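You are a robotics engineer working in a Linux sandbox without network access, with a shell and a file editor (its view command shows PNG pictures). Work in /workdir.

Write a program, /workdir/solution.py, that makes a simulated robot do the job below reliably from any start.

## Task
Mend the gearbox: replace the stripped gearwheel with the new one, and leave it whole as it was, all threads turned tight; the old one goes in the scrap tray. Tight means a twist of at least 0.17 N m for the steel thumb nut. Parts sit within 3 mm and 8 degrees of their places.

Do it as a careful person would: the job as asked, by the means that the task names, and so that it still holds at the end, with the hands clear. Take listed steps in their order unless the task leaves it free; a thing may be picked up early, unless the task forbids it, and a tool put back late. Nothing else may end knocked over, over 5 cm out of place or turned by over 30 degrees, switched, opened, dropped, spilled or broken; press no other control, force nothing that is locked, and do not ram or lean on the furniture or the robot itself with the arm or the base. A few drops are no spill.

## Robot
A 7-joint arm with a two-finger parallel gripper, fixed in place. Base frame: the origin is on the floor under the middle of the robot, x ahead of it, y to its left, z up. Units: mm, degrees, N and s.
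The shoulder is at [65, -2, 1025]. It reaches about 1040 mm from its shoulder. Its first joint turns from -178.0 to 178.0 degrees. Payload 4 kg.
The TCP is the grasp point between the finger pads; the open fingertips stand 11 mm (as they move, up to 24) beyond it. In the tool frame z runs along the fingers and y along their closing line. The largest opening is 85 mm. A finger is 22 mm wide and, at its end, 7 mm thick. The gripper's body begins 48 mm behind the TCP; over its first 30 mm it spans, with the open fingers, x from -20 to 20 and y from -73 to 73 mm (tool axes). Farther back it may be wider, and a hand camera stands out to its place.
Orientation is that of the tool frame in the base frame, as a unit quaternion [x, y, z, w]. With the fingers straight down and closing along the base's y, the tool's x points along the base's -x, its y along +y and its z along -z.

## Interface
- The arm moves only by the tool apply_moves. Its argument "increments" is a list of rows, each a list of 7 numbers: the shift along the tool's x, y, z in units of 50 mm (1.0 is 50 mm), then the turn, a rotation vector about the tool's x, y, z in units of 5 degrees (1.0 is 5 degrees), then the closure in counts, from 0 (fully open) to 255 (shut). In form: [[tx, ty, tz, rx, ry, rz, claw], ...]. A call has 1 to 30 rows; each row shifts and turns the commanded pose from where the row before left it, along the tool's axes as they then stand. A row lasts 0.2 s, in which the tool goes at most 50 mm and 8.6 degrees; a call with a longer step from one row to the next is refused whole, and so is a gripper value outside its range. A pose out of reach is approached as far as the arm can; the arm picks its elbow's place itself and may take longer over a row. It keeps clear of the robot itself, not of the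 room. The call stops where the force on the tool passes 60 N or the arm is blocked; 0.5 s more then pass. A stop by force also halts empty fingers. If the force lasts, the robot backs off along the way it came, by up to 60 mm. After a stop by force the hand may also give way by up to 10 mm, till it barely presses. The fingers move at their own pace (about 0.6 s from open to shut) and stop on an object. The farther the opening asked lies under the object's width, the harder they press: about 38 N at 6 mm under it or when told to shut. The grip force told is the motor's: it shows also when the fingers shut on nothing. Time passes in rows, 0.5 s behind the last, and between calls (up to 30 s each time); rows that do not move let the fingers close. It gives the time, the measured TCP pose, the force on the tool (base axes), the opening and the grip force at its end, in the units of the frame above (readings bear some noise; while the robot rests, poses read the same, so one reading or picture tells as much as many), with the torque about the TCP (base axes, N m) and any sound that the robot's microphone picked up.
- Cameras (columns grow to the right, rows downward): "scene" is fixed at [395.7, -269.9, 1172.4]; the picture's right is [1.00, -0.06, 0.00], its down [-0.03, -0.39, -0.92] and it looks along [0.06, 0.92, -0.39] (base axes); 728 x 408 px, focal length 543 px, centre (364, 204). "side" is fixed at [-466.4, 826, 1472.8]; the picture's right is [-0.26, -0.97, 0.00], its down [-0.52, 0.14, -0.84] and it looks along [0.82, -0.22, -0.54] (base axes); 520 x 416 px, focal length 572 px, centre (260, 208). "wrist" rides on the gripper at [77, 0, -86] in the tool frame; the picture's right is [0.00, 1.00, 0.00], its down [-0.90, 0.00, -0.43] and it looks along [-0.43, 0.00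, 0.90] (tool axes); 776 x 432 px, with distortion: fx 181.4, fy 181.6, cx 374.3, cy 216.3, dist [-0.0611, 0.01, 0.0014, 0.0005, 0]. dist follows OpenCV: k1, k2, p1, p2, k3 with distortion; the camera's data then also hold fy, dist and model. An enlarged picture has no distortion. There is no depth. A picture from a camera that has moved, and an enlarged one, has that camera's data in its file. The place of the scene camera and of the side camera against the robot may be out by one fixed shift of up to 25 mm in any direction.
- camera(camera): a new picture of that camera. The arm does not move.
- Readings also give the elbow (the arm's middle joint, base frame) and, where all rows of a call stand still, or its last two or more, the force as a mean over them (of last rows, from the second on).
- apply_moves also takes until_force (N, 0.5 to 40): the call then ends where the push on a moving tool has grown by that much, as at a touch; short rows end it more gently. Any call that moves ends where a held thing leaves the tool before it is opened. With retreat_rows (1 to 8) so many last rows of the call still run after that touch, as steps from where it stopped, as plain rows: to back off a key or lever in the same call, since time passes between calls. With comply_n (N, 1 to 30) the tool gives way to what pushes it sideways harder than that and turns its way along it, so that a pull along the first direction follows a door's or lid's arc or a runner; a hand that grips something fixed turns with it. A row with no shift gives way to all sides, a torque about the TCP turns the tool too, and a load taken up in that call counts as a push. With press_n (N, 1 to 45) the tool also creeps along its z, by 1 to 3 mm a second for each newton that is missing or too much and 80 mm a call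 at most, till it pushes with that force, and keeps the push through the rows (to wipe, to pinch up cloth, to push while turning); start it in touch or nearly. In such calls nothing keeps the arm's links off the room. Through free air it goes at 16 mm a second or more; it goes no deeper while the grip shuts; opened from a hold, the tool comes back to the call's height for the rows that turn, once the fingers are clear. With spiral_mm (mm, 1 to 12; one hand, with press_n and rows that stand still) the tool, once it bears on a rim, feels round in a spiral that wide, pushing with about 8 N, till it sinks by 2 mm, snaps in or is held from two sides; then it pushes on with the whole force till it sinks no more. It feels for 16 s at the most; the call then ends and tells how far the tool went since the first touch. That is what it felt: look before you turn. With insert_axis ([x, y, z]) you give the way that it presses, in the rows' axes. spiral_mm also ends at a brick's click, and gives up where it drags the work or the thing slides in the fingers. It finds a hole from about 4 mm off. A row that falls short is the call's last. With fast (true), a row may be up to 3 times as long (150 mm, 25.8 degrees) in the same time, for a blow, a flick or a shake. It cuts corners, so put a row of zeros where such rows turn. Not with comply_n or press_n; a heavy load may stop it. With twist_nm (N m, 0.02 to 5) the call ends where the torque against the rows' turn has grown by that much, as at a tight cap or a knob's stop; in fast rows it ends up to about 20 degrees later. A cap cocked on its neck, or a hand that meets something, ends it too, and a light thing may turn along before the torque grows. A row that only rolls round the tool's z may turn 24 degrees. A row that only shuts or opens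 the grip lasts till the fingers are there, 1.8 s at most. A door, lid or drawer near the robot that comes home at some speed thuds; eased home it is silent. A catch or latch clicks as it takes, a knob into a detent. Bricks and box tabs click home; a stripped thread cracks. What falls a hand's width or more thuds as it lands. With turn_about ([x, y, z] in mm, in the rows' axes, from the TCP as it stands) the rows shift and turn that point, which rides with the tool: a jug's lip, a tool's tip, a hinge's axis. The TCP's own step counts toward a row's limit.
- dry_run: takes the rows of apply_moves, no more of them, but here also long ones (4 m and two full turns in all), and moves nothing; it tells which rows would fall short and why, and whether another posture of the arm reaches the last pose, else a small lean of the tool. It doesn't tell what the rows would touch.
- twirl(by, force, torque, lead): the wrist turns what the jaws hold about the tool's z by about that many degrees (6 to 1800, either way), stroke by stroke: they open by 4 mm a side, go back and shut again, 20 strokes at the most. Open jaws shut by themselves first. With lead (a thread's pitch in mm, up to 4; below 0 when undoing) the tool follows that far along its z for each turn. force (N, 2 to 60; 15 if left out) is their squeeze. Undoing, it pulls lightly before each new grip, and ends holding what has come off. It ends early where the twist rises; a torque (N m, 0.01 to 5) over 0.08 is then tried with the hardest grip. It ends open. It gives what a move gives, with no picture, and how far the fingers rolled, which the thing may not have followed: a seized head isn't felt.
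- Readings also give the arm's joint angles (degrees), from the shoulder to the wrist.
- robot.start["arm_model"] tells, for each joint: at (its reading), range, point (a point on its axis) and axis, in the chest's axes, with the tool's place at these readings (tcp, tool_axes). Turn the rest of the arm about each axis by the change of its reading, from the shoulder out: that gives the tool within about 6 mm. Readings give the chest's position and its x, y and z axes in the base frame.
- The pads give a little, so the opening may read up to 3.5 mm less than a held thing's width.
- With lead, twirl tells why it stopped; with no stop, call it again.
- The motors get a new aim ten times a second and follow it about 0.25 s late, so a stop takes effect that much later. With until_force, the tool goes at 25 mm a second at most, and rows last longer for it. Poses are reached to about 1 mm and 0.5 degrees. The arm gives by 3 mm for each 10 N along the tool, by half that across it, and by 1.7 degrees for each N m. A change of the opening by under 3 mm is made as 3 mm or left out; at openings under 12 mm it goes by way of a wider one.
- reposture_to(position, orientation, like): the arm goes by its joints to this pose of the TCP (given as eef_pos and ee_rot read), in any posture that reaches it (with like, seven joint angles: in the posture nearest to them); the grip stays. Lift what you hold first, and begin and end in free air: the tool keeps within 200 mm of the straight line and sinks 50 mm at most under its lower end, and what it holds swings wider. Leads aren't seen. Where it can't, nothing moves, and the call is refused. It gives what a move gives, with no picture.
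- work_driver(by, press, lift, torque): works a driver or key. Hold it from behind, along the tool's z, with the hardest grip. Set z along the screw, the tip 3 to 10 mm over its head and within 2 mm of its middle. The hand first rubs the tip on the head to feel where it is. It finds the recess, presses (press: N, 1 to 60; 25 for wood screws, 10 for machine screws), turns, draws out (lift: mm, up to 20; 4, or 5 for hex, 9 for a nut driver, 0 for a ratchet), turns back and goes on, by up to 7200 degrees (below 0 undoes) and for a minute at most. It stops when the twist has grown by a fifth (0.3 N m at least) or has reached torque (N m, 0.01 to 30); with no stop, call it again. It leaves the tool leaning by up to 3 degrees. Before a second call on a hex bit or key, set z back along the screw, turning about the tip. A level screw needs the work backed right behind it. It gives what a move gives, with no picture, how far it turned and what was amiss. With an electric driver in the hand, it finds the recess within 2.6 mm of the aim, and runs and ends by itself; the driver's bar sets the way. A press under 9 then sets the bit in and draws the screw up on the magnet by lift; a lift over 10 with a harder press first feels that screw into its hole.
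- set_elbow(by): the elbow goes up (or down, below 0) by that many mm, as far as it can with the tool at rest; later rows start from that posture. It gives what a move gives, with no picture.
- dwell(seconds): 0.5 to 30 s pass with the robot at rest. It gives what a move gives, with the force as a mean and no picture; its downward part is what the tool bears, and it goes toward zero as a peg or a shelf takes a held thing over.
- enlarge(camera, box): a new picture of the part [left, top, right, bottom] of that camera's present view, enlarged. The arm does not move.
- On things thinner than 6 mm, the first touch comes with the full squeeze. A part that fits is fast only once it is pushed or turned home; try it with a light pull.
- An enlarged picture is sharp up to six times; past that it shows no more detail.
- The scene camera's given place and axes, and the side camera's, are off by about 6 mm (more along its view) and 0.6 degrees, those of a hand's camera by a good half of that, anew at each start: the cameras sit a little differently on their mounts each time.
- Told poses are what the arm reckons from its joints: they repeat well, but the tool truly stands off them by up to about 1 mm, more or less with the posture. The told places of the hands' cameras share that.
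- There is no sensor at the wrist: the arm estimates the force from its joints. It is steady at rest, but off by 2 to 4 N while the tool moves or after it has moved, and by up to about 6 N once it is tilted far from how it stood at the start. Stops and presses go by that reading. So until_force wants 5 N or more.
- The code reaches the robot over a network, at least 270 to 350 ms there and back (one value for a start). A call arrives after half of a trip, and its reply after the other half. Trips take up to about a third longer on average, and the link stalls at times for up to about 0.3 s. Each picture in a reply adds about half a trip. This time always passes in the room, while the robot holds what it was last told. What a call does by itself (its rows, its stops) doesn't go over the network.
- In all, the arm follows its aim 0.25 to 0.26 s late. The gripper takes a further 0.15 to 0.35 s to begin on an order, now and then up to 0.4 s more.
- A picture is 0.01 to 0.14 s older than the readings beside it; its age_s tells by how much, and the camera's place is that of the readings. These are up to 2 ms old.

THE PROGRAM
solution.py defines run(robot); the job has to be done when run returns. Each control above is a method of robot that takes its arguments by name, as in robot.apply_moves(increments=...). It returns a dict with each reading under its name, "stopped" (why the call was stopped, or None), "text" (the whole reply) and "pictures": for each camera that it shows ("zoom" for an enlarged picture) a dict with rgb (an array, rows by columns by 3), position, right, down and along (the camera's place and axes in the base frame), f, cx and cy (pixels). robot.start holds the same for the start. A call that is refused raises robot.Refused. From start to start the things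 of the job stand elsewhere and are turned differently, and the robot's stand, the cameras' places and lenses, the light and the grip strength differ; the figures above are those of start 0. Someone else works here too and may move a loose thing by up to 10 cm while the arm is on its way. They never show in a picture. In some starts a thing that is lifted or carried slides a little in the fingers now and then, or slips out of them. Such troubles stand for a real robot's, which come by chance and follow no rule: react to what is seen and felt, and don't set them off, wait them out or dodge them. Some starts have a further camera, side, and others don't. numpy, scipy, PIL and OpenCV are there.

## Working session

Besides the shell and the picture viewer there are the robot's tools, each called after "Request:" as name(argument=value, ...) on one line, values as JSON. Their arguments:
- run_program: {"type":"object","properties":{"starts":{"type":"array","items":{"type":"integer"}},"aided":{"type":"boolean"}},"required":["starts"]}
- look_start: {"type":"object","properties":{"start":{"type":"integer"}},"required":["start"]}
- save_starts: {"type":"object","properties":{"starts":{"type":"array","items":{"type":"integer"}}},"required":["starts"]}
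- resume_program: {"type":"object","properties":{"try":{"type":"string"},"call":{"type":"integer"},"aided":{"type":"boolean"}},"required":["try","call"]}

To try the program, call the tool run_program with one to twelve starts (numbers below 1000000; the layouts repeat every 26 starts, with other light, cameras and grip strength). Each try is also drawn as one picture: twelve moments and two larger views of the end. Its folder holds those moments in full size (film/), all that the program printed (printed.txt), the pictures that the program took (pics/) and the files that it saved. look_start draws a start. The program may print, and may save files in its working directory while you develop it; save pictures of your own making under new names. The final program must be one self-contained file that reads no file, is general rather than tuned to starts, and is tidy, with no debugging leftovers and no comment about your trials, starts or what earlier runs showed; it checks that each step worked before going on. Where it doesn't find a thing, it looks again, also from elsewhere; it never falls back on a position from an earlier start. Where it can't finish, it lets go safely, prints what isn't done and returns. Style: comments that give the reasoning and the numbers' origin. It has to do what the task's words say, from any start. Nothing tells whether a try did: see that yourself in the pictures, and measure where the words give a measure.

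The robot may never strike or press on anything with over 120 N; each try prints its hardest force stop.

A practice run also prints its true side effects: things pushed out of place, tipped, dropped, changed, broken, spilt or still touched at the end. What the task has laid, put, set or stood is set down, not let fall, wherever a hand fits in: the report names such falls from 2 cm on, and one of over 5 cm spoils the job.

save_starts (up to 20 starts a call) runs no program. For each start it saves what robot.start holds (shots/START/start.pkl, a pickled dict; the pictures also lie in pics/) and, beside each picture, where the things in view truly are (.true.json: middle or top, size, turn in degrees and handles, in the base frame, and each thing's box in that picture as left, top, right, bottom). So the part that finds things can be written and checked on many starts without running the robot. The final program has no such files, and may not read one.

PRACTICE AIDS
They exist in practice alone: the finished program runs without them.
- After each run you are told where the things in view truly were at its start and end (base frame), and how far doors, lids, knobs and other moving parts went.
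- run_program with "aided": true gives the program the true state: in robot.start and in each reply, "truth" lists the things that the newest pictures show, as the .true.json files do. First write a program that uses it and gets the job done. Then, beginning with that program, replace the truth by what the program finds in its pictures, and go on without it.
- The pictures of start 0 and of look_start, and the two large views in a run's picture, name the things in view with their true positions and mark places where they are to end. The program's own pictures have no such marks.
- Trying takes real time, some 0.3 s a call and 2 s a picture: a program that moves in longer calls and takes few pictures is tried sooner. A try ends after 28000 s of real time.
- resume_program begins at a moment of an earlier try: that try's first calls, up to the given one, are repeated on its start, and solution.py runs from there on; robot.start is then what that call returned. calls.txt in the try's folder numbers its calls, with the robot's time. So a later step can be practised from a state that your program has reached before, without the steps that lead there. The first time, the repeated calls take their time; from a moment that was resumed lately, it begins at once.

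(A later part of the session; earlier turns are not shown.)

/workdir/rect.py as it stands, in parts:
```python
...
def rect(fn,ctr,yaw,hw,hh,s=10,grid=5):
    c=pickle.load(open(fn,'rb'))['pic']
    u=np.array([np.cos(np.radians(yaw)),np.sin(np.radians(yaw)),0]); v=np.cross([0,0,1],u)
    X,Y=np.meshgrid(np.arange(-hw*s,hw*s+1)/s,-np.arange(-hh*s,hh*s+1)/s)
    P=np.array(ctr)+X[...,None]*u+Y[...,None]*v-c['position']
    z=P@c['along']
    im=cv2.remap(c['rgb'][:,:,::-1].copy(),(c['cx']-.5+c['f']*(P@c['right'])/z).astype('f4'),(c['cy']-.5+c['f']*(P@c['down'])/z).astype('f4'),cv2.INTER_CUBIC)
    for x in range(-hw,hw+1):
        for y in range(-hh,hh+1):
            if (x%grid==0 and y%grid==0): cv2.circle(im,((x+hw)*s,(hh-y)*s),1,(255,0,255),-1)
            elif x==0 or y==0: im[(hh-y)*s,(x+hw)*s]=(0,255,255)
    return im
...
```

View /workdir/pics/m.png

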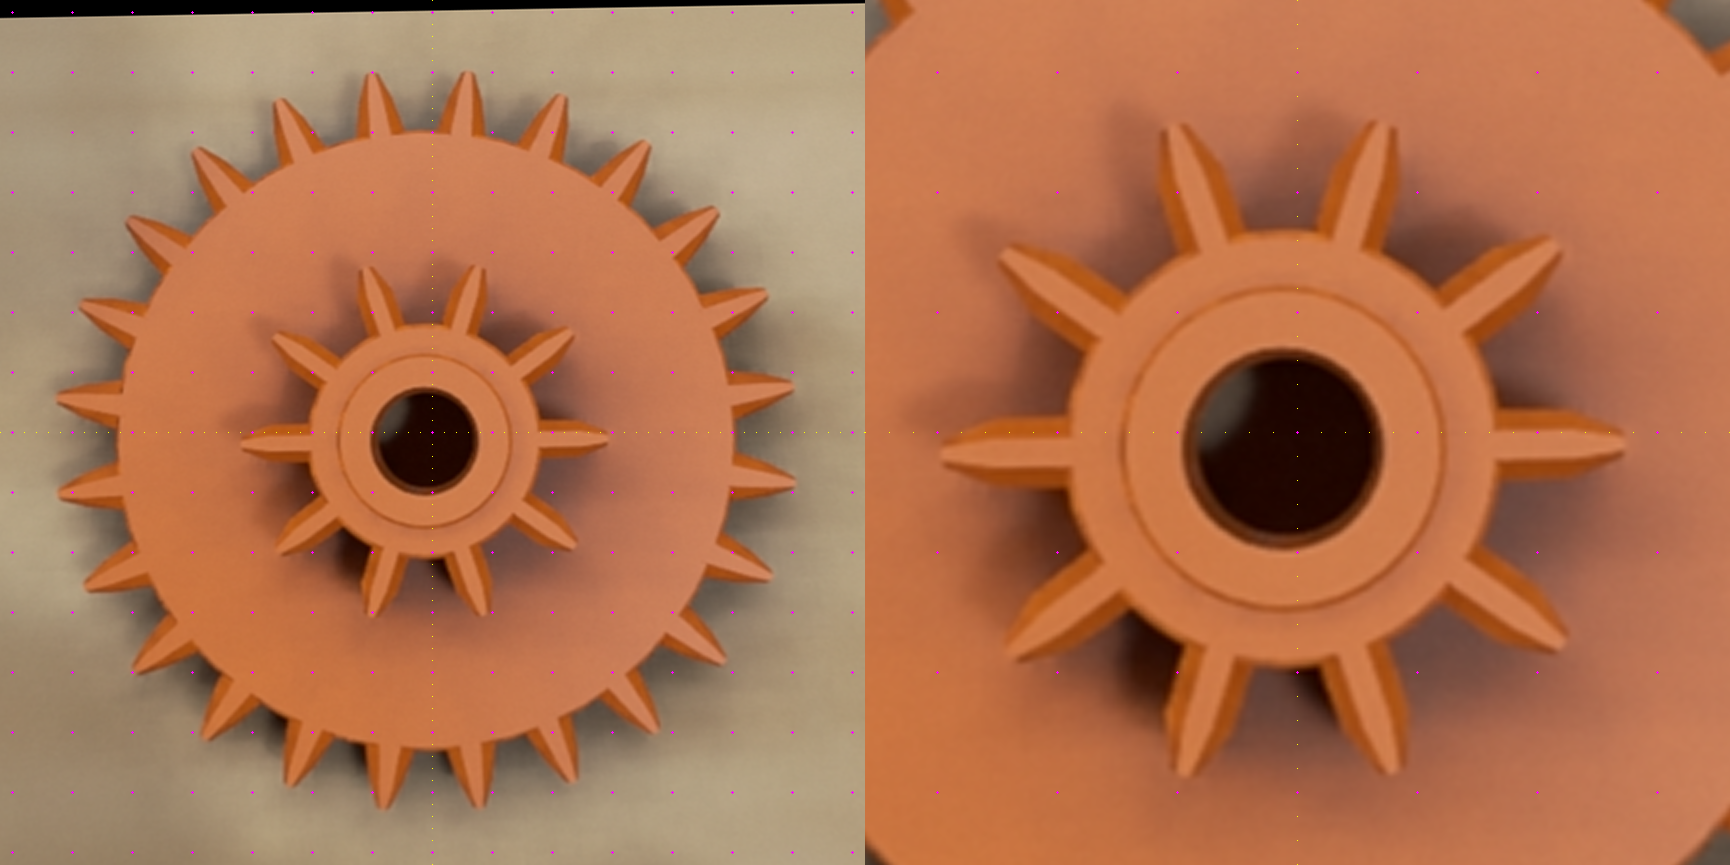

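View /workdir/pics/m2.png

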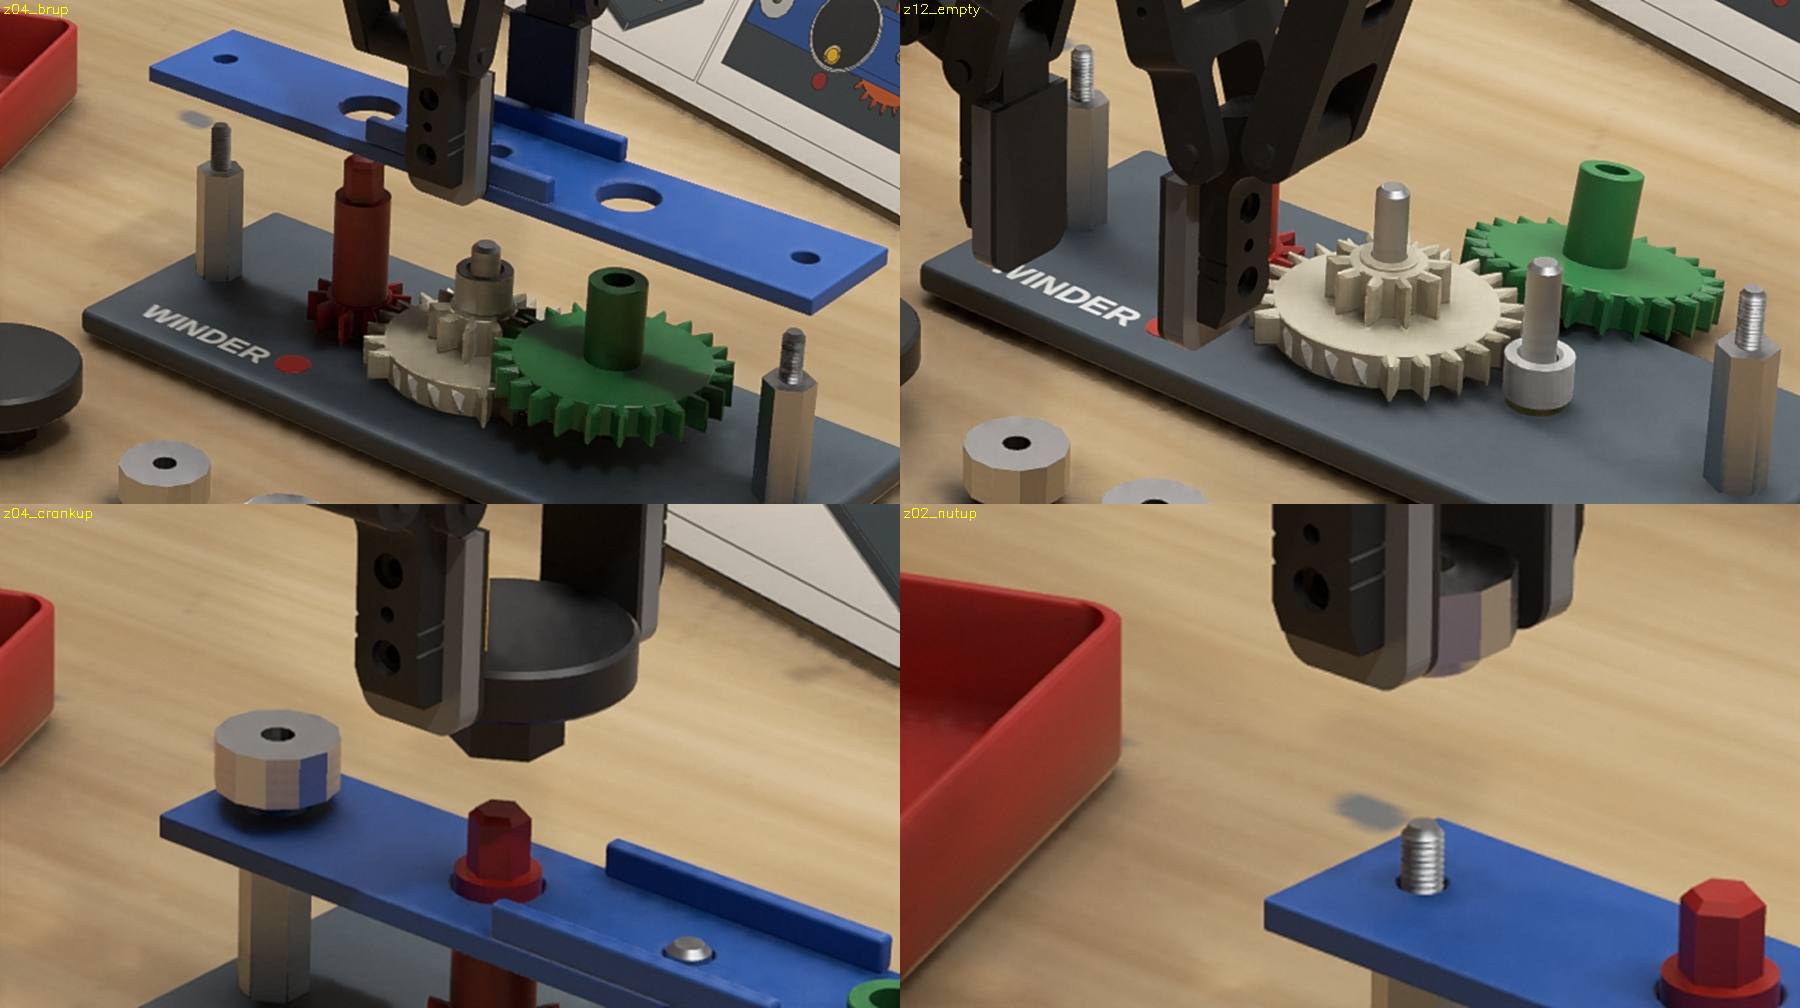

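```bash
mkdir -p /workdir/src; cd /workdir; cat > src/a_head.py <<'E'
"""Mend the winder gearbox: swap the stripped gearwheel for the new one.

The leaflet's steps 9 to 4 are undone (crank wheel, two thumb nuts, bridge, spacer,
output gear, gearwheel), the stripped wheel is laid in the scrap tray, and the steps are
done again with the new wheel.

Everything is found by fitting edge models of the parts to pictures of the hand camera.
The gearbox stands loose on the table and any part may be moved or may slip, so a thing is
looked for right before it is touched, and each step is checked before the next begins.

Units: mm, degrees, N, N m. A pose is a 4 x 4 matrix, in the base frame unless said otherwise.
"""
from collections import namedtuple

import cv2
import numpy as np
from scipy.optimize import least_squares
from scipy.spatial.transform import Rotation

UP = np.array([0.0, 0.0, 1.0])


# ----------------------------------------------------------------------------- poses

def pose(at=(0, 0, 0), yaw=0.0, turn=None):
    """The pose at a place, turned by yaw about z or by the rotation vector `turn`."""
    T = np.eye(4)
    T[:3, :3] = Rotation.from_rotvec(UP * yaw if turn is None else turn, degrees=True).as_matrix()
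    T[:3, 3] = at
    return T


def inv(T):
    return np.linalg.inv(T)


def apply(T, points):
    return np.asarray(points, float) @ T[:3, :3].T + T[:3, 3]


def shifted(T, by):
    return pose(by) @ T


def placed(T, at):
    """The same orientation at another place."""
    return shifted(T, np.asarray(at, float) - T[:3, 3])


def at_height(T, z):
    return shifted(T, UP * (z - T[2, 3]))


def turned(T, turn, about):
    """T after a turn by a rotation vector (base axes) about a point."""
    return pose(about, turn=turn) @ pose(-np.asarray(about, float)) @ T


def turn_of(T):
    return Rotation.from_matrix(T[:3, :3]).as_rotvec(degrees=True)


def yaw_of(T):
    return float(np.degrees(np.arctan2(T[1, 0], T[0, 0])))


def tilt_of(T):
    return float(np.degrees(np.arccos(np.clip(T[2, 2], -1, 1))))


def wrap(angle, period=360.0):
    return (angle + period / 2) % period - period / 2


def heading(angle):
    return np.array([np.cos(np.radians(angle)), np.sin(np.radians(angle)), 0.0])


def norm(v):
    return np.linalg.norm(v, axis=-1)


def unit(v):
    return v / np.maximum(norm(v), 1e-9)[..., None]


E
cat > src/b_shapes.py <<'E'
# ----------------------------------------------------------------------------- shapes

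def ring(radius, corners=48, at=(0, 0), phase=0.0):
    angle = np.radians(phase + np.arange(corners) * 360 / corners)
    return np.c_[np.cos(angle), np.sin(angle)] * radius + at


def oblong(x0, x1, y0, y1):
    return np.array([[x0, y0], [x1, y0], [x1, y1], [x0, y1]], float)


class Shape:
    """A rigid thing as edges to match in pictures and upright solids that hide edges.

    The origin is the middle of its foot. `period` is the turn about z that leaves it looking
    the same (0 for a round thing)."""

    def __init__(self, period=360.0):
        self.period = period
        self.lines = []      # (points, tangents)
        self.solids = []     # (convex outline, bottom, top)
        self.drums = []      # (middle, radius, bottom, top): their flanks depend on the view

    def outline(self, corners, z, spacing=1.0, closed=True):
        corners = np.vstack([corners, corners[:1]]) if closed else np.asarray(corners)
        sides = np.diff(corners, axis=0)
        ends = np.r_[0, np.cumsum(norm(sides))]
        count = max(int(ends[-1] / spacing), 2)
        along = (np.arange(count) + 0.5) * ends[-1] / count
        i = np.searchsorted(ends, along) - 1
        points = corners[i] + unit(sides[i]) * (along - ends[i])[:, None]
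        self.lines.append((np.c_[points, np.full(count, z)], np.c_[unit(sides[i]), np.zeros(count)]))

    def prism(self, corners, bottom, top, spacing=1.0):
        self.solids.append((corners, bottom, top))
        self.outline(corners, top, spacing)
        self.outline(corners, bottom, 2 * spacing)
        self.lines += [upright_line(corner, bottom, top) for corner in corners]

    def drum(self, radius, bottom, top, at=(0, 0), chamfer=0.0):
        self.solids.append((ring(radius, 16, at), bottom, top - chamfer))
        self.drums.append((np.array(at, float), radius, bottom, top - chamfer))
        self.outline(ring(radius - chamfer, at=at), top, min(1.0, radius / 8))
        self.outline(ring(radius, at=at), bottom, 2.0)

    def wheel(self, teeth, bottom, top, phase, missing=()):
        """Spur teeth of module 2.5. Each tooth ends in a roof, above and below: the ridge is
        what shows best."""
        root, tip = 1.25 * teeth - 3.125, 1.25 * teeth + 2.25
        self.solids.append((ring(root, 24), bottom, top))
        self.solids.append((ring(root + 2.5, 24), bottom + 2, top - 2))
        pitch = 360 / teeth
        gap = np.linspace(np.degrees(2.0 / root), pitch - np.degrees(2.0 / root), 3)
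        for k in range(teeth):
            axes = pose(yaw=phase + k * pitch)[:2, :2].T
            for z in (bottom, top):
                self.outline(root * np.array([heading(a)[:2] for a in gap]) @ axes, z, closed=False)
                for side in (() if k in missing else (1, -1)):
                    ridge = np.array([[root + 0.3, 0.8], [root + 3.1, 0.7], [tip - 0.2, 0.3]])
                    self.outline(ridge * [1, side] @ axes, z, 1.3, closed=False)

    def edges(self, eye):
        """Points and tangents of all edges, for a camera at `eye` in the shape's frame."""
        lines = list(self.lines)
        for middle, radius, bottom, top in self.drums:
            way = eye[:2] - middle
            if norm(way) > 2 * radius + 0.1 * abs(eye[2]):
                aim = np.degrees(np.arctan2(way[1], way[0]))
                half = np.degrees(np.arccos(radius / norm(way)))
                lines += [upright_line(middle + radius * heading(aim + s * half)[:2], bottom, top)
                          for s in (1, -1)]
        return np.vstack([p for p, _ in lines]), np.vstack([t for _, t in lines])

    def hides(self, points, eye):
        """Which points (shape's frame) lie behind a solid. The solids are taken 0.25 mm small,
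        so that they do not hide their own rims."""
        hidden = np.zeros(len(points), bool)
        for corners, bottom, top in self.solids:
            side = unit(np.roll(corners, -1, 0) - corners)
            normals = np.vstack([np.c_[side[:, 1], -side[:, 0], np.zeros(len(side))], UP, -UP])
            offsets = np.r_[(normals[:-2, :2] * corners).sum(1), top, -bottom] - 0.25
            a, b = points @ normals.T - offsets, eye @ normals.T - offsets
            cross = a / np.where(np.abs(a - b) < 1e-9, 1e-9, a - b)
            enter = np.where((a > 0) & (b <= 0), cross, 0).max(1)
            leave = np.where((a <= 0) & (b > 0), cross, 1).min(1)
            hidden |= (enter < leave) & ~((a > 0) & (b > 0)).any(1)
        return hidden

    def hull(self):
        """Points that span the thing."""
        return np.vstack([p for p, _ in self.lines])


def upright_line(xy, bottom, top):
    z = np.arange(bottom + 1.0, top - 0.5, 1.5)
    return np.c_[np.tile(xy, (len(z), 1)), z], np.tile(UP, (len(z), 1))


# The sizes below are the parts' own, measured in enlarged pictures. The gearbox's frame has x
# from the crank to the output gear. The shafts stand (24 + 10) * 2.5 / 2 mm apart.
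SHAFTS, STUDS = 42.5, 95.0


def base_shape():
    s = Shape()
    s.solids.append((oblong(-110, 110, -45, 45), 0, 9))
    s.outline(oblong(-109.8, 109.8, -44.8, 44.8), 9.2, 3.0)
    s.outline(ring(5, at=(-SHAFTS, -31)), 10.1, 0.6)                  # the red dot
    for x in (-STUDS, STUDS):
        s.prism(ring(7.5, 6, (x, 0)), 10, 44)
        s.drum(3, 44, 58, (x, 0), chamfer=1.2)
    for x in (0, SHAFTS):
        s.drum(4, 12, 51, (x, 0), chamfer=1.5)
    s.drum(8, 12, 22, (SHAFTS, 0))                                    # the spacer that stays
    return s


def pinion_shape():
    s = Shape(180)
    s.wheel(10, 0, 10, 0)
    s.drum(8, 10, 40)
    s.prism(ring(6, 6, phase=30), 40, 50.5, 0.7)
    s.outline(ring(4.5, 6, phase=30), 52, 0.5)
    return s


def gearwheel_shape(missing=()):
    s = Shape(360 if missing else 180)
    s.wheel(24, 0, 10, 7.5, missing)
    s.wheel(10, 10, 20, 0)
    s.drum(7, 20, 21)
    for z in (0, 21):
        s.outline(ring(4.3), z, 0.5)
    return s


def output_shape():
    s = Shape(15)
    s.wheel(24, 0, 10, 7.5)
    s.drum(8, 10, 32)
    for z in (0, 32):
        s.outline(ring(4.3), z, 0.5)
    return s


def spacer_shape():
    s = Shape(0)
    s.drum(8, 0, 10)
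    for z in (0, 10):
        s.outline(ring(5.5), z)
    return s


def bridge_shape():
    s = Shape(180)
    s.prism(oblong(-108, 108, -16, 16), 0, 5, 2.0)
    for y in (-19, 16):
        s.prism(oblong(-30, 30, y, y + 3), 0, 12, 2.0)
    for x, radius in ((-STUDS, 3.5), (-SHAFTS, 8.5), (0, 4.5), (SHAFTS, 8.5), (STUDS, 3.5)):
        for z in (0, 5):
            s.outline(ring(radius, at=(x, 0)), z)
    return s


def nut_shape():
    s = Shape(30)
    s.drum(7, 0, 3)
    s.prism(ring(12, 12), 3, 14, 0.7)
    for z in (0, 14):
        s.outline(ring(3.2, 12), z, 0.7)
    return s


def crank_shape():
    s = Shape()
    s.prism(ring(11, 6, phase=30), 0, 14)
    s.drum(23, 14, 23, chamfer=0.4)
    s.drum(5, 23, 41, (0, -15), chamfer=0.3)
    return s


def tray_shape():
    s = Shape(180)
    for inset in (0.3, 2.7):
        x, y = 65 - inset, 55 - inset
        for side in ([[-55, -y], [55, -y]], [[-55, y], [55, y]], [[-x, -45], [-x, 45]], [[x, -45], [x, 45]]):
            s.outline(np.array(side), 28, 3.0, closed=False)
    return s


def fingertip(opening):
    """How far the fingertips stand beyond the TCP (found by touching a top at these openings)."""
    return float(np.interp(opening, [0, 25, 45, 65, 85], [24.0, 24.0, 22.0, 18.0, 11.0]))


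def hand_shape(opening):
    """Blocks around the gripper in the tool's frame; they only serve to hide edges."""
    s, half, tip = Shape(), opening / 2, fingertip(opening)
    for x, y0, y1, z0, z1 in ((12, half - 0.6, half + 9, tip - 40, tip + 1),
                              (12, half + 5, half + 19, tip - 40, tip - 3),
                              (16, half + 5, half + 34, tip - 60, tip - 28),
                              (21, min(half, 22) - 5, half + 36, -90, tip - 43)):
        s.solids += [(oblong(-x, x, y0, y1), z0, z1), (oblong(-x, x, -y1, -y0), z0, z1)]
    s.solids.append((oblong(-38, 30, -73, 73), -140, -47))
    return s


E
cat > src/c_vision.py <<'E'
# ----------------------------------------------------------------------------- vision

Fit = namedtuple("Fit", "pose score count")   # score: the share of the visible edges that are there


class View:
    """A picture without distortion and the pose of its camera (x right, y down, z ahead)."""

    def __init__(self, picture, correction=np.eye(4)):
        self.told = np.eye(4)
        axes = np.array([picture["right"], picture["down"], picture["along"]], float).T
        self.told[:3, :3] = Rotation.from_matrix(axes).as_matrix()
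        self.told[:3, 3] = picture["position"]
        self.camera = self.told @ correction
        self.f = float(picture["f"])
        self.centre = np.array([picture["cx"], picture["cy"]]) - 0.5   # pixels count from their middles
        self.rgb = np.ascontiguousarray(picture["rgb"], np.uint8)
        self.size = np.array(self.rgb.shape[1::-1])
        self.lab = cv2.GaussianBlur(cv2.cvtColor(self.rgb.astype(np.float32) / 255, cv2.COLOR_RGB2Lab), (0, 0), 0.8)
        self.blockers = []     # (shape, pose) of what is known to stand in this picture's way

    @property
    def eye(self):
        return self.camera[:3, 3]

    def project(self, points):
        local = (points - self.eye) @ self.camera[:3, :3]
        return self.centre + self.f * local[..., :2] / np.maximum(local[..., 2:], 1.0)

    def rays(self, pixels):
        flat = (np.asarray(pixels, float) - self.centre) / self.f
        return np.concatenate([flat, np.ones_like(flat[..., :1])], -1) @ self.camera[:3, :3].T

    def on_level(self, pixels, z):
        rays = self.rays(pixels)
        return self.eye + rays * (z - self.eye[2]) / np.minimum(rays[..., 2:], -1e-3)

    def inside(self, pixels, margin=3):
        return ((pixels >= margin) & (pixels < self.size - 1 - margin)).all(-1)

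    def sample(self, image, pixels):
        return cv2.remap(image, pixels.astype(np.float32), None, cv2.INTER_LINEAR, borderMode=cv2.BORDER_REPLICATE)

    def pixel_size(self, point):
        return max(float((point - self.eye) @ self.camera[:3, 2]), 30.0) / self.f

    def open_to(self, points, things=()):
        """Which points lie in the picture and behind nothing that is known."""
        seen = self.inside(self.project(points))
        for shape, T in [*things, *self.blockers]:
            back = inv(T)
            seen[seen] = ~shape.hides(apply(back, points[seen]), apply(back, self.eye))
        return seen


def visible_edges(view, body, T, others=()):
    """Edge points and tangents, in the body's frame, of a body (shapes with their poses in it) at T."""
    points, tangents = [], []
    for shape, inner in body:
        p, t = shape.edges(apply(inv(T @ inner), view.eye))
        points.append(apply(inner, p))
        tangents.append(t @ inner[:3, :3].T)
    points, tangents = np.vstack(points), np.vstack(tangents)
    world = apply(T, points)
    seen = view.open_to(world, [(shape, T @ inner) for shape, inner in body] + list(others))
    seen &= norm(np.cross(unit(world - view.eye), tangents @ T[:3, :3].T)) > 0.25   # not seen end on
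    return points[seen], tangents[seen]


def match_edges(view, points, tangents, reach):
    """Looks across each edge, `reach` pixels either way, for a step of colour.

    Returns the normals of the planes through the eye and the steps, how many pixels off they
    lie, and where one was found."""
    pixels = view.project(points)
    along = unit(view.project(points + 0.1 * tangents) - pixels)
    across = np.c_[-along[:, 1], along[:, 0]]
    steps = np.arange(-int(reach) - 3, int(reach) + 4)
    line = pixels[:, None] + steps[None, :, None] * across[:, None]
    colour = sum(view.sample(view.lab, line + k * along[:, None]) for k in (-1.5, 0, 1.5)) / 3
    slope = norm(colour[:, 2:] - colour[:, :-2]) / 2
    left, middle, right = slope[:, :-2], slope[:, 1:-1], slope[:, 2:]
    steps = steps[2:-2]
    peak = (middle >= left) & (middle > right) & (middle > 0.9)       # grain stays under this
    merit = peak * np.sqrt(middle) * np.exp(-0.5 * (steps / (0.6 * reach + 0.3)) ** 2)
    rows, best = np.arange(len(points)), merit.argmax(1)
    a, b, c = left[rows, best], middle[rows, best], right[rows, best]
    off = steps[best] + np.clip(0.5 * (a - c) / np.minimum(a - 2 * b + c, -1e-6), -0.5, 0.5)
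    hit = pixels + off[:, None] * across
    return unit(np.cross(view.rays(hit), view.rays(hit + along))), off, merit[rows, best] > 0


def refine(view, body, T, slack, others=(), reach=2.0, axes=np.eye(3)):
    """Moves a body from T till its edges lie on the picture's.

    slack: how far T may be out along and about the three `axes` (mm and degrees; 0 holds it).
    reach: how far from its edge a step of colour is looked for at first (mm)."""
    points, tangents = visible_edges(view, body, T, others)
    if len(points) < 20:
        return Fit(T, 0.0, len(points))
    pivot = apply(T, [0, 0, points[:, 2].mean()])
    size = view.pixel_size(apply(T, points.mean(0)))
    fine = max(0.3 / size, 1.2)
    basis = np.kron(np.eye(2), axes) * slack
    moved, now = np.zeros(6), T
    for pixels in np.r_[np.geomspace(max(reach / size, fine), fine, 6), fine, fine]:
        world = apply(now, points)
        planes, off, found = match_edges(view, world, tangents @ now[:3, :3].T, pixels)
        error = ((world - view.eye) * planes).sum(1)
        slopes = np.c_[planes, np.radians(np.cross(world - pivot, planes))] @ basis
        step = np.zeros(6)
        for _ in range(4):   # least squares, reweighted against stray matches; 0.5 mm noise a point
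            weight = found / (1 + ((error + slopes @ step) / (0.4 * pixels * size)) ** 2) ** 2 / 0.5 ** 2
            step = -np.linalg.solve(slopes.T @ (slopes * weight[:, None]) + np.eye(6),
                                    slopes.T @ (weight * error) + moved)
        moved += step
        twist = basis @ moved
        now = shifted(turned(T, twist[3:], pivot), twist[:3])
    return Fit(now, float(np.mean(found & (np.abs(off) < fine))), len(points))


def edge_maps(view, blur):
    """For eight directions, how surely an edge runs that way near each pixel of a picture shrunk
    to about `blur` of its pixels a pixel. Returns the maps and the shrink factor."""
    shrink = min(1.0, 1.5 / blur)
    lab = cv2.resize(view.lab, None, fx=shrink, fy=shrink, interpolation=cv2.INTER_AREA)
    gx, gy = cv2.Sobel(lab, -1, 1, 0) / 8, cv2.Sobel(lab, -1, 0, 1) / 8
    xx, yy, xy = (gx * gx).sum(2), (gy * gy).sum(2), (gx * gy).sum(2)
    strength = (xx + yy) / (xx + yy + 2.0 ** 2)
    normal = 0.5 * np.arctan2(2 * xy, xx - yy)
    maps = [cv2.GaussianBlur(strength * (np.sin(normal - k * np.pi / 8) ** 6 - 0.2), (0, 0), 0.8) for k in range(8)]
    return np.pad(np.array(maps), ((0, 0), (1, 1), (1, 1))), shrink


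def search(view, body, guesses, span, slack, others=(), keep=4):
    """Slides each guessed pose over the level, `span` mm either way, and refines the best few."""
    size = view.pixel_size(guesses[0][:3, 3])
    stride = max(span / 20, 0.7, 1.2 * size)
    maps, shrink = edge_maps(view, stride / size)
    line = np.arange(-int(span / stride), int(span / stride) + 1) * stride
    grid = np.array([[x, y, 0] for x in line for y in line])
    ranked = []
    for T in guesses:
        points, tangents = visible_edges(view, body, T, others)
        if len(points) < 20:
            continue
        pick = np.random.default_rng(0).permutation(len(points))[:300]
        world = apply(T, points[pick])
        way = view.project(world + 0.1 * tangents[pick] @ T[:3, :3].T) - view.project(world)
        which = np.round(np.arctan2(way[:, 1], way[:, 0]) * 8 / np.pi).astype(int) % 8
        cells = np.floor((view.project(world + grid[:, None]) + 0.5) * shrink).astype(int) + 1
        cells = np.clip(cells, 0, np.array(maps.shape[:0:-1]) - 1)
        merit = maps[which, cells[..., 1], cells[..., 0]].mean(1)
        ranked.append((merit.max(), shifted(T, grid[merit.argmax()])))
    ranked.sort(key=lambda entry: -entry[0])
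    fits = [refine(view, body, T, slack, others, reach=1.5 * stride) for _, T in ranked[:keep]]
    return max(fits, key=lambda fit: fit.score, default=Fit(guesses[0], 0.0, 0))


E
cat > dev.py <<'E'
import glob,pickle,time,sys
for f in ['a_head','b_shapes','c_vision']: exec(compile(open(f'/workdir/src/{f}.py').read(),f,'exec'))
np.set_printoptions(precision=2,suppress=True,linewidth=160)
S=dict(base=base_shape(),pinion=pinion_shape(),old=gearwheel_shape((16,17,18,19)),new=gearwheel_shape(),output=output_shape(),spacer=spacer_shape(),bridge=bridge_shape(),nutL=nut_shape(),crank=crank_shape(),tray=tray_shape()); S['nutR']=S['nutL']
SEAT=dict(base=pose(),pinion=pose((-42.5,0,12)),old=pose((0,0,12)),output=pose((42.5,0,22)),spacer=pose((0,0,33)),bridge=pose((0,0,44)),nutL=pose((-95,0,49)),nutR=pose((95,0,49)),crank=pose((-42.5,0,52)))
def body(names): return [(S[n],SEAT[n]) for n in names]
def load(fn,corr=np.eye(4)):
    d=pickle.load(open(fn,'rb')); v=View(d['pic'],corr)
    tool=pose(d['pos']); tool[:3,:3]=Rotation.from_quat(d['rot']).as_matrix()
    v.tool=tool; v.blockers=[(hand_shape(d['w']),tool)]; v.truth={t['name']:t for t in d['truth'] or []}
    return v
def draw(v,b,T,others=(),k=2,im=None):
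    if im is None: im=cv2.resize(v.rgb[:,:,::-1],None,fx=k,fy=k,interpolation=cv2.INTER_CUBIC)
    p,t=visible_edges(v,b,T,others); w=apply(T,p)
    if len(w)==0: return im
    fine=max(.3/v.pixel_size(w.mean(0)),1.2)
    _,off,found=match_edges(v,w,t@T[:3,:3].T,fine)
    for q,ok in zip(v.project(w),found&(abs(off)<fine)):
        cv2.circle(im,tuple(int(x) for x in np.round(((q+.5)*k-.5)*16)),16,(0,255,0) if ok else (255,0,255),-1,cv2.LINE_AA,4)
    return im
E
cat > t1.py <<'E'
from dev import *
full=body(SEAT)
for s in (0,19):
  for fn in sorted(glob.glob(f'runs/009_start{s}/z*cal.pkl')):
    v=load(fn); c=v.truth['gear bridge']['centre']; t=time.time()
    f=search(v,full,[pose((c[0],c[1],z),-45) for z in (732,736,740,744,748)],10,[5,5,5,1,1,3])
    f=refine(v,full,f.pose,[5,5,5,1,1,3],reach=1)
    print(fn,f.pose[:3,3],turn_of(f.pose@pose(yaw=45)),round(f.score,2),f.count,round(time.time()-t,2))
    if s==0 and 'z08' in fn: cv2.imwrite('pics/m.png',draw(v,full,f.pose))
E
python3 t1.py
```

```text
runs/009_start0/z02_cal.pkl [530.49 472.04 735.24] [ 0.07 -0.01  0.45] 0.8 1556 0.68
runs/009_start0/z03_cal.pkl [528.95 471.71 735.45] [ 0.26 -0.52  0.42] 0.69 1670 0.6
runs/009_start0/z04_cal.pkl [527.73 472.94 735.29] [-0.28  0.09  0.4 ] 0.75 1648 0.68
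runs/009_start0/z05_cal.pkl [528.76 473.43 735.21] [-0.77  0.72  0.47] 0.72 1599 0.66
runs/009_start0/z06_cal.pkl [528.26 471.92 735.41] [-0.14 -0.04  0.42] 0.76 1533 0.67
runs/009_start0/z07_cal.pkl [527.65 471.28 735.16] [-0.07 -0.1   0.42] 0.69 1628 0.67
runs/009_start0/z08_cal.pkl [528.01 471.56 735.22] [-0.07 -0.03  0.43] 0.72 1620 0.67
runs/009_start19/z02_cal.pkl [561.64 440.34 744.68] [ 0.42  0.22 -0.32] 0.79 1468 0.68
runs/009_start19/z03_cal.pkl [568.07 441.11 744.45] [ 0.37 -0.55 -0.32] 0.66 1615 0.65
runs/009_start19/z04_cal.pkl [567.95 434.92 744.57] [-0.31 -0.11 -0.29] 0.75 1570 0.69
runs/009_start19/z05_cal.pkl [562.9  433.74 744.22] [-0.53  0.5  -0.26] 0.76 1571 0.68
runs/009_start19/z06_cal.pkl [567.75 440.36 745.02] [ 0.17 -0.28 -0.3 ] 0.72 1510 0.68
runs/009_start19/z07_cal.pkl [568.6  440.86 744.6 ] [ 0.18 -0.24 -0.31] 0.69 1601 0.68
runs/009_start19/z08_cal.pkl [568.05 440.36 744.83] [ 0.25 -0.14 -0.29] 0.71 1626 0.68
```

View /workdir/pics/m.png

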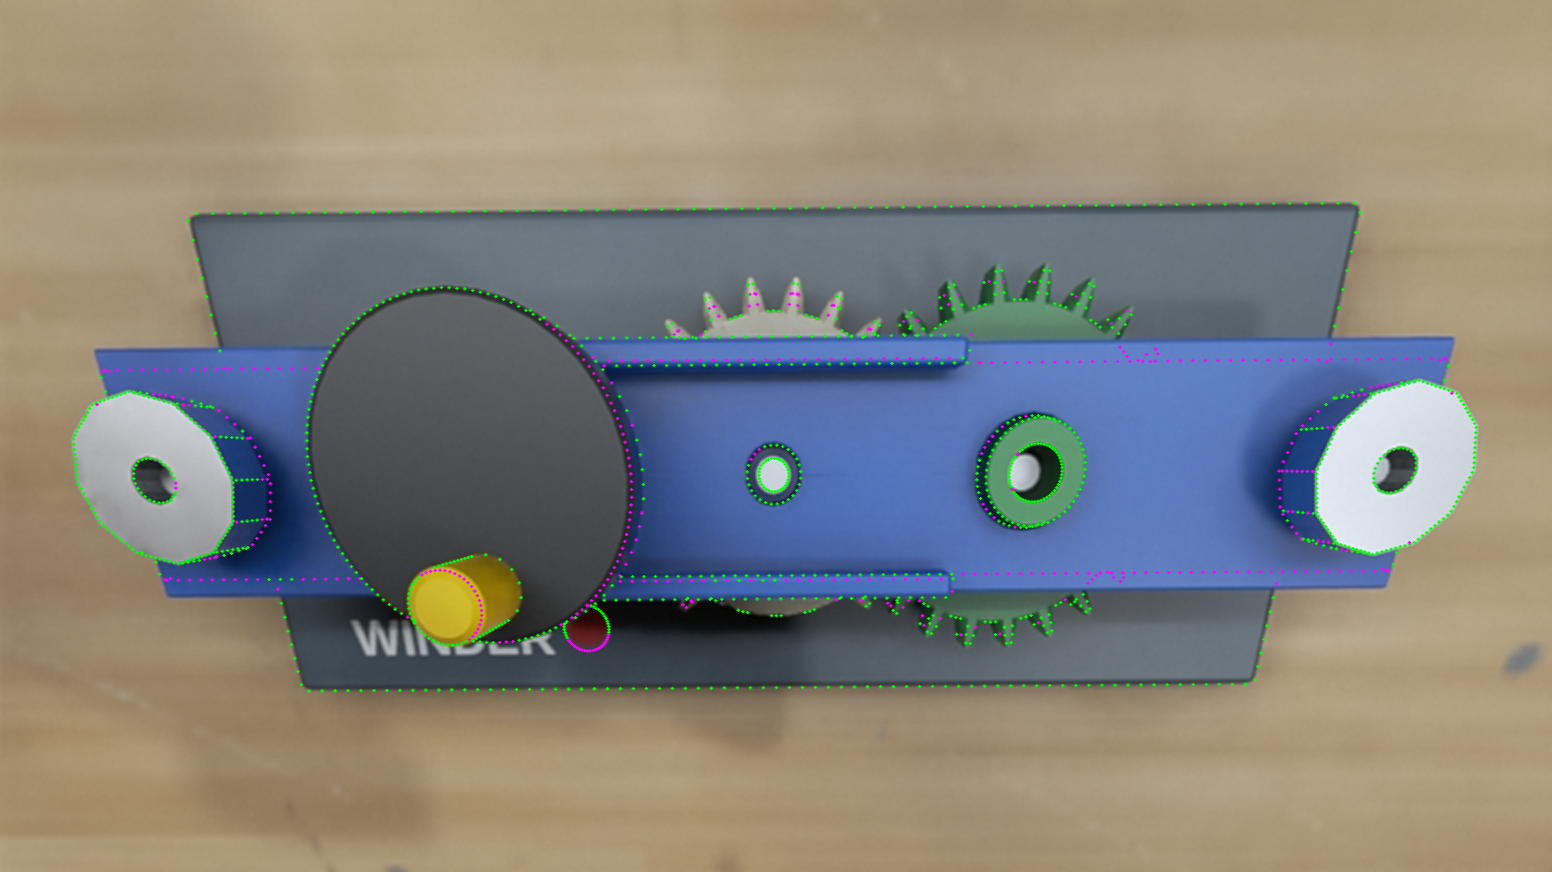

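```bash
cd /workdir; python3 - <<'E'
s=open('src/b_shapes.py').read()
s=s.replace("oblong(-108, 108, -16, 16)","oblong(-108, 108, -19, 19)").replace("oblong(-30, 30, y, y + 3), 0, 12","oblong(-30, 30, y, y + 3), 5, 12")
s=s.replace("""        self.outline(ring(radius, at=at), bottom, 2.0)
""","""        self.outline(ring(radius, at=at), bottom, 2.0)
        if chamfer:
            self.outline(ring(radius, at=at), top - chamfer)
""").replace("chamfer=0.4","chamfer=1.0").replace("chamfer=0.3","chamfer=1.2")
open('src/b_shapes.py','w').write(s)
E
cat > dims.py <<'E'
from dev import *
def regress(data,names,reach=0.8):
    for n in names:
        sh=S[n]; groups={}
        for p,t in sh.lines:
            if len(p)==0 or t[0,2]!=0: continue
            r=norm(p[:,:2]); 
            key=(round(p[0,2],1),)+((tuple(np.round(p[:,:2].mean(0)).astype(int).tolist()),round(float(norm(p[:,:2]-p[:,:2].mean(0)).mean()),1)) if len(p)>8 else ('tooth' if np.ptp(r)>1 else 'root',round(r.mean())))
            nr=np.cross(t,UP)
            if key[1]=='tooth':
                a=np.degrees(np.arctan2(p[:,1],p[:,0])); nr=nr*np.sign(wrap(a[-1]-a[0]))
            groups.setdefault(key,[]).append((p,t,nr))
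        for key,l in groups.items():
            p,t,nr=[np.vstack(x) for x in zip(*l)]
            x=np.zeros(4)
            for it,rc in enumerate((reach,reach*.6,0.3)):
                A=[];b=[];tot=0
                for v,T,allb in data:
                    if n not in T: continue
                    Tn=T[n]; w=apply(Tn,p); ok=v.open_to(w,allb)
                    if ok.sum()<2: continue
                    w=apply(Tn,p+nr*x[0]+x[[2,3,1]])[ok]; R=Tn[:3,:3]
                    pl,off,fd=match_edges(v,w,t[ok]@R.T,max(rc/v.pixel_size(w.mean(0)),1.2))
                    e=((w-v.eye)*pl).sum(1); m=pl@R; tot+=len(w)
                    A.append(np.c_[(m*nr[ok]).sum(1),m[:,2],m[:,0],m[:,1]][fd]); b.append(-e[fd])
                if not A or sum(map(len,b))<15: break
                A=np.vstack(A);b=np.concatenate(b);d=np.zeros(4)
                for _ in range(6):
                    w=1/(1+((A@d-b)/.2)**2); d=np.linalg.solve(A.T@(A*w[:,None])+np.eye(4)*.3,A.T@(w*b))
                x+=d
            else: print(n,*key,'dr,dz,dx,dy',x,'n',len(b),'/',tot,'mad',round(np.median(abs(A@d-b)),2))
if __name__=='__main__':
    data=[]
    def add(fn,names):
        v=load(fn); c=v.truth['drive pinion']['centre']; b=body(names)
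        f=search(v,b,[pose((c[0]+30,c[1]-30,z),-45) for z in (732,736,740,744,748)],10,[5,5,5,1,1,3],keep=2)
        f=refine(v,b,f.pose,[5,5,5,1,1,3],reach=1)
        if '009' not in fn: print(fn,f.pose[:3,3],round(f.score,2))
        data.append((v,{n:f.pose@SEAT[n] for n in names},[(s,f.pose@T) for s,T in b]))
    for s in (0,19,15,9):
        for fn in sorted(glob.glob(f'runs/009_start{s}/z0[3678]*cal.pkl')): add(fn,list(SEAT))
    add('runs/008_start0/z05_open.pkl',['base','pinion','old','output','spacer'])
    add('runs/008_start0/z07_gears.pkl',['base','pinion','old','output'])
    add('runs/008_start0/z11_empty.pkl',['base','pinion','old'])
    regress(data,['base','pinion','old','output','spacer','bridge','nutL','crank'])
    cv2.imwrite('pics/m.png',np.vstack([draw(v,[(s,T) for s,T in a],np.eye(4))[y:y+h] for (v,_,a),y,h in zip(data[-3:],(180,60,0),(540,780,480))]))
E
python3 dims.py | tr -s ' '
```

```text
runs/008_start0/z05_open.pkl [528.04 471.93 735.44] 0.74
runs/008_start0/z07_gears.pkl [528.04 471.71 734.81] 0.77
runs/008_start0/z11_empty.pkl [527.85 472.12 734.97] 0.6
base 9.2 (0, 0) 85.4 dr,dz,dx,dy [ 0.01 -0.14 -0. 0. ] n 3123 / 3127 mad 0.03
base 10.1 (-43, -31) 5.0 dr,dz,dx,dy [-0.13 0.5 -0.04 1. ] n 661 / 680 mad 0.04
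base 44.0 (-95, 0) 6.8 dr,dz,dx,dy [ 0.17 0.38 -0.01 0.02] n 37 / 59 mad 0.2
base 58.0 (-95, 0) 1.8 dr,dz,dx,dy [ 0.17 0.14 -0.19 0.01] n 30 / 30 mad 0.01
base 56.8 (-95, 0) 3.0 dr,dz,dx,dy [ 0.11 -0.12 0.2 0.03] n 17 / 18 mad 0.09
base 44.0 (95, 0) 6.8 dr,dz,dx,dy [-0.18 0.11 -0.21 -0.04] n 58 / 78 mad 0.34
base 10.0 (95, 0) 6.8 dr,dz,dx,dy [-0.03 0.1 0.08 0.49] n 25 / 34 mad 0.25
base 58.0 (95, 0) 1.8 dr,dz,dx,dy [0.21 0.16 0.16 0.05] n 60 / 60 mad 0.01
base 56.8 (95, 0) 3.0 dr,dz,dx,dy [-0.05 -0.16 0.16 0. ] n 35 / 36 mad 0.12
base 51.0 (0, 0) 2.5 dr,dz,dx,dy [ 0.26 0.4 -0.03 0. ] n 589 / 589 mad 0.02
base 49.5 (0, 0) 4.0 dr,dz,dx,dy [-0.21 -0.46 -0. 0.11] n 373 / 475 mad 0.11
base 51.0 (42, 0) 2.5 dr,dz,dx,dy [ 0.32 -0.32 -0.34 -0.85] n 24 / 31 mad 0.16
base 49.5 (42, 0) 4.0 dr,dz,dx,dy [-0.66 -0.12 -0.15 -0.28] n 17 / 25 mad 0.14
base 22.0 (42, 0) 8.0 dr,dz,dx,dy [0.05 0.2 0.29 0.54] n 41 / 41 mad 0.02
pinion 0.0 tooth 12 dr,dz,dx,dy [ 0.4 0.79 -0.24 -0.04] n 74 / 92 mad 0.17
pinion 10.0 root 9 dr,dz,dx,dy [ 0.1 -0.53 0.18 -0.16] n 36 / 36 mad 0.09
pinion 10.0 tooth 12 dr,dz,dx,dy [ 0.08 -0.29 -0.07 -0.13] n 128 / 143 mad 0.12
pinion 40.0 (0, 0) 8.0 dr,dz,dx,dy [ 0.04 0.33 0.01 -0.05] n 111 / 111 mad 0.04
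pinion 10.0 (0, 0) 8.0 dr,dz,dx,dy [-0. -0.39 -0. -0.1 ] n 41 / 42 mad 0.03
pinion 50.5 (0, 0) 5.5 dr,dz,dx,dy [-0.15 0.37 -0.02 -0.05] n 135 / 138 mad 0.05
pinion 40.0 (0, 0) 5.5 dr,dz,dx,dy [-0.2 0.2 -0.05 -0.05] n 40 / 42 mad 0.06
pinion 52.0 (0, 0) 4.1 dr,dz,dx,dy [-0.06 0.55 -0.11 -0.08] n 146 / 148 mad 0.12
old 0.0 tooth 30 dr,dz,dx,dy [ 0.46 0.98 -0.04 -0.12] n 340 / 391 mad 0.23
old 10.0 root 27 dr,dz,dx,dy [ 0.05 -0.83 -0.01 0.01] n 577 / 586 mad 0.06
old 10.0 tooth 30 dr,dz,dx,dy [ 0.23 -0.51 -0.03 0.13] n 818 / 885 mad 0.16
old 10.0 tooth 12 dr,dz,dx,dy [ 0.5 -0.17 0. 0.17] n 91 / 99 mad 0.18
old 20.0 root 9 dr,dz,dx,dy [ 0.02 0. 0.04 -0. ] n 57 / 57 mad 0.05
old 20.0 tooth 12 dr,dz,dx,dy [0.01 0.48 0.03 0.04] n 173 / 179 mad 0.12
old 21.0 (0, 0) 7.0 dr,dz,dx,dy [ 0.22 -0.58 -0.07 0.01] n 80 / 90 mad 0.05
old 20.0 (0, 0) 7.0 dr,dz,dx,dy [ 0.2 0.3 -0.06 -0.01] n 32 / 35 mad 0.04
old 21.0 (0, 0) 4.3 dr,dz,dx,dy [ 0.12 0.55 -0.04 0. ] n 66 / 66 mad 0.03
output 0.0 tooth 30 dr,dz,dx,dy [ 0.36 1.04 0.16 -0.01] n 478 / 580 mad 0.18
output 10.0 root 27 dr,dz,dx,dy [-0.03 -0.48 0.01 0.02] n 584 / 588 mad 0.06
output 10.0 tooth 30 dr,dz,dx,dy [ 0.12 -0.1 -0.02 0.02] n 1355 / 1399 mad 0.1
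output 32.0 (0, 0) 8.0 dr,dz,dx,dy [-0.03 0.39 -0. 0.04] n 900 / 900 mad 0.05
output 10.0 (0, 0) 8.0 dr,dz,dx,dy [-0.08 0.02 -0.09 0.03] n 25 / 25 mad 0.02
output 32.0 (0, 0) 4.3 dr,dz,dx,dy [-0.06 0.76 -0.07 0.02] n 954 / 954 mad 0.04
spacer 10.0 (0, 0) 8.0 dr,dz,dx,dy [ 0.18 0.07 -0.06 -0.12] n 48 / 50 mad 0.17
spacer 10.0 (0, 0) 5.5 dr,dz,dx,dy [-0.22 -0.01 -0.01 0. ] n 34 / 34 mad 0.01
bridge 5.0 (0, 0) 66.3 dr,dz,dx,dy [-0.02 0.05 -0.01 0.01] n 2189 / 2317 mad 0.05
bridge 0.0 (0, 0) 66.3 dr,dz,dx,dy [ 0.11 0.23 0.42 -0.31] n 220 / 220 mad 0.05
bridge 12.0 (0, -17) 15.9 dr,dz,dx,dy [ 0.29 -0.32 -0.42 0.28] n 922 / 926 mad 0.06
bridge 5.0 (0, -17) 15.9 dr,dz,dx,dy [-0.05 -1.08 0.04 -0.08] n 221 / 224 mad 0.07
bridge 12.0 (0, 18) 15.9 dr,dz,dx,dy [ 0.19 -0.26 -0.4 -0.22] n 944 / 959 mad 0.04
bridge 5.0 (0, 18) 15.9 dr,dz,dx,dy [-0.01 2.25 -0.56 0.03] n 227 / 230 mad 0.08
bridge 5.0 (0, 0) 4.5 dr,dz,dx,dy [ 0.29 0.41 -0.02 0.04] n 445 / 448 mad 0.03
bridge 5.0 (42, 0) 8.5 dr,dz,dx,dy [ 0.25 -0.06 -0.08 0.04] n 550 / 583 mad 0.1
nutL 14.0 (0, 0) 11.7 dr,dz,dx,dy [0.09 0.22 0.02 0.01] n 1655 / 1667 mad 0.04
nutL 3.0 (0, 0) 11.7 dr,dz,dx,dy [-0.2 0.56 -0.13 -0.1 ] n 391 / 402 mad 0.07
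nutL 14.0 (0, 0) 3.1 dr,dz,dx,dy [0.07 0.35 0.08 0. ] n 443 / 448 mad 0.04
crank 23.0 (0, 0) 22.0 dr,dz,dx,dy [ 0.05 -0.03 -0.02 -0.05] n 1858 / 2067 mad 0.06
crank 14.0 (0, 0) 23.0 dr,dz,dx,dy [-0.07 -0.28 -0.01 -0.02] n 466 / 498 mad 0.08
crank 22.0 (0, 0) 23.0 dr,dz,dx,dy [-0.03 -0.25 -0.01 0.04] n 2161 / 2190 mad 0.05
crank 41.0 (0, -15) 3.8 dr,dz,dx,dy [-0.08 0.39 -0.05 -0.02] n 501 / 608 mad 0.05
crank 23.0 (0, -15) 5.0 dr,dz,dx,dy [ 0.05 -0.11 0.02 0.01] n 141 / 141 mad 0.05
crank 39.8 (0, -15) 5.0 dr,dz,dx,dy [ 0.05 0.08 -0.02 0.05] n 489 / 496 mad 0.06
```

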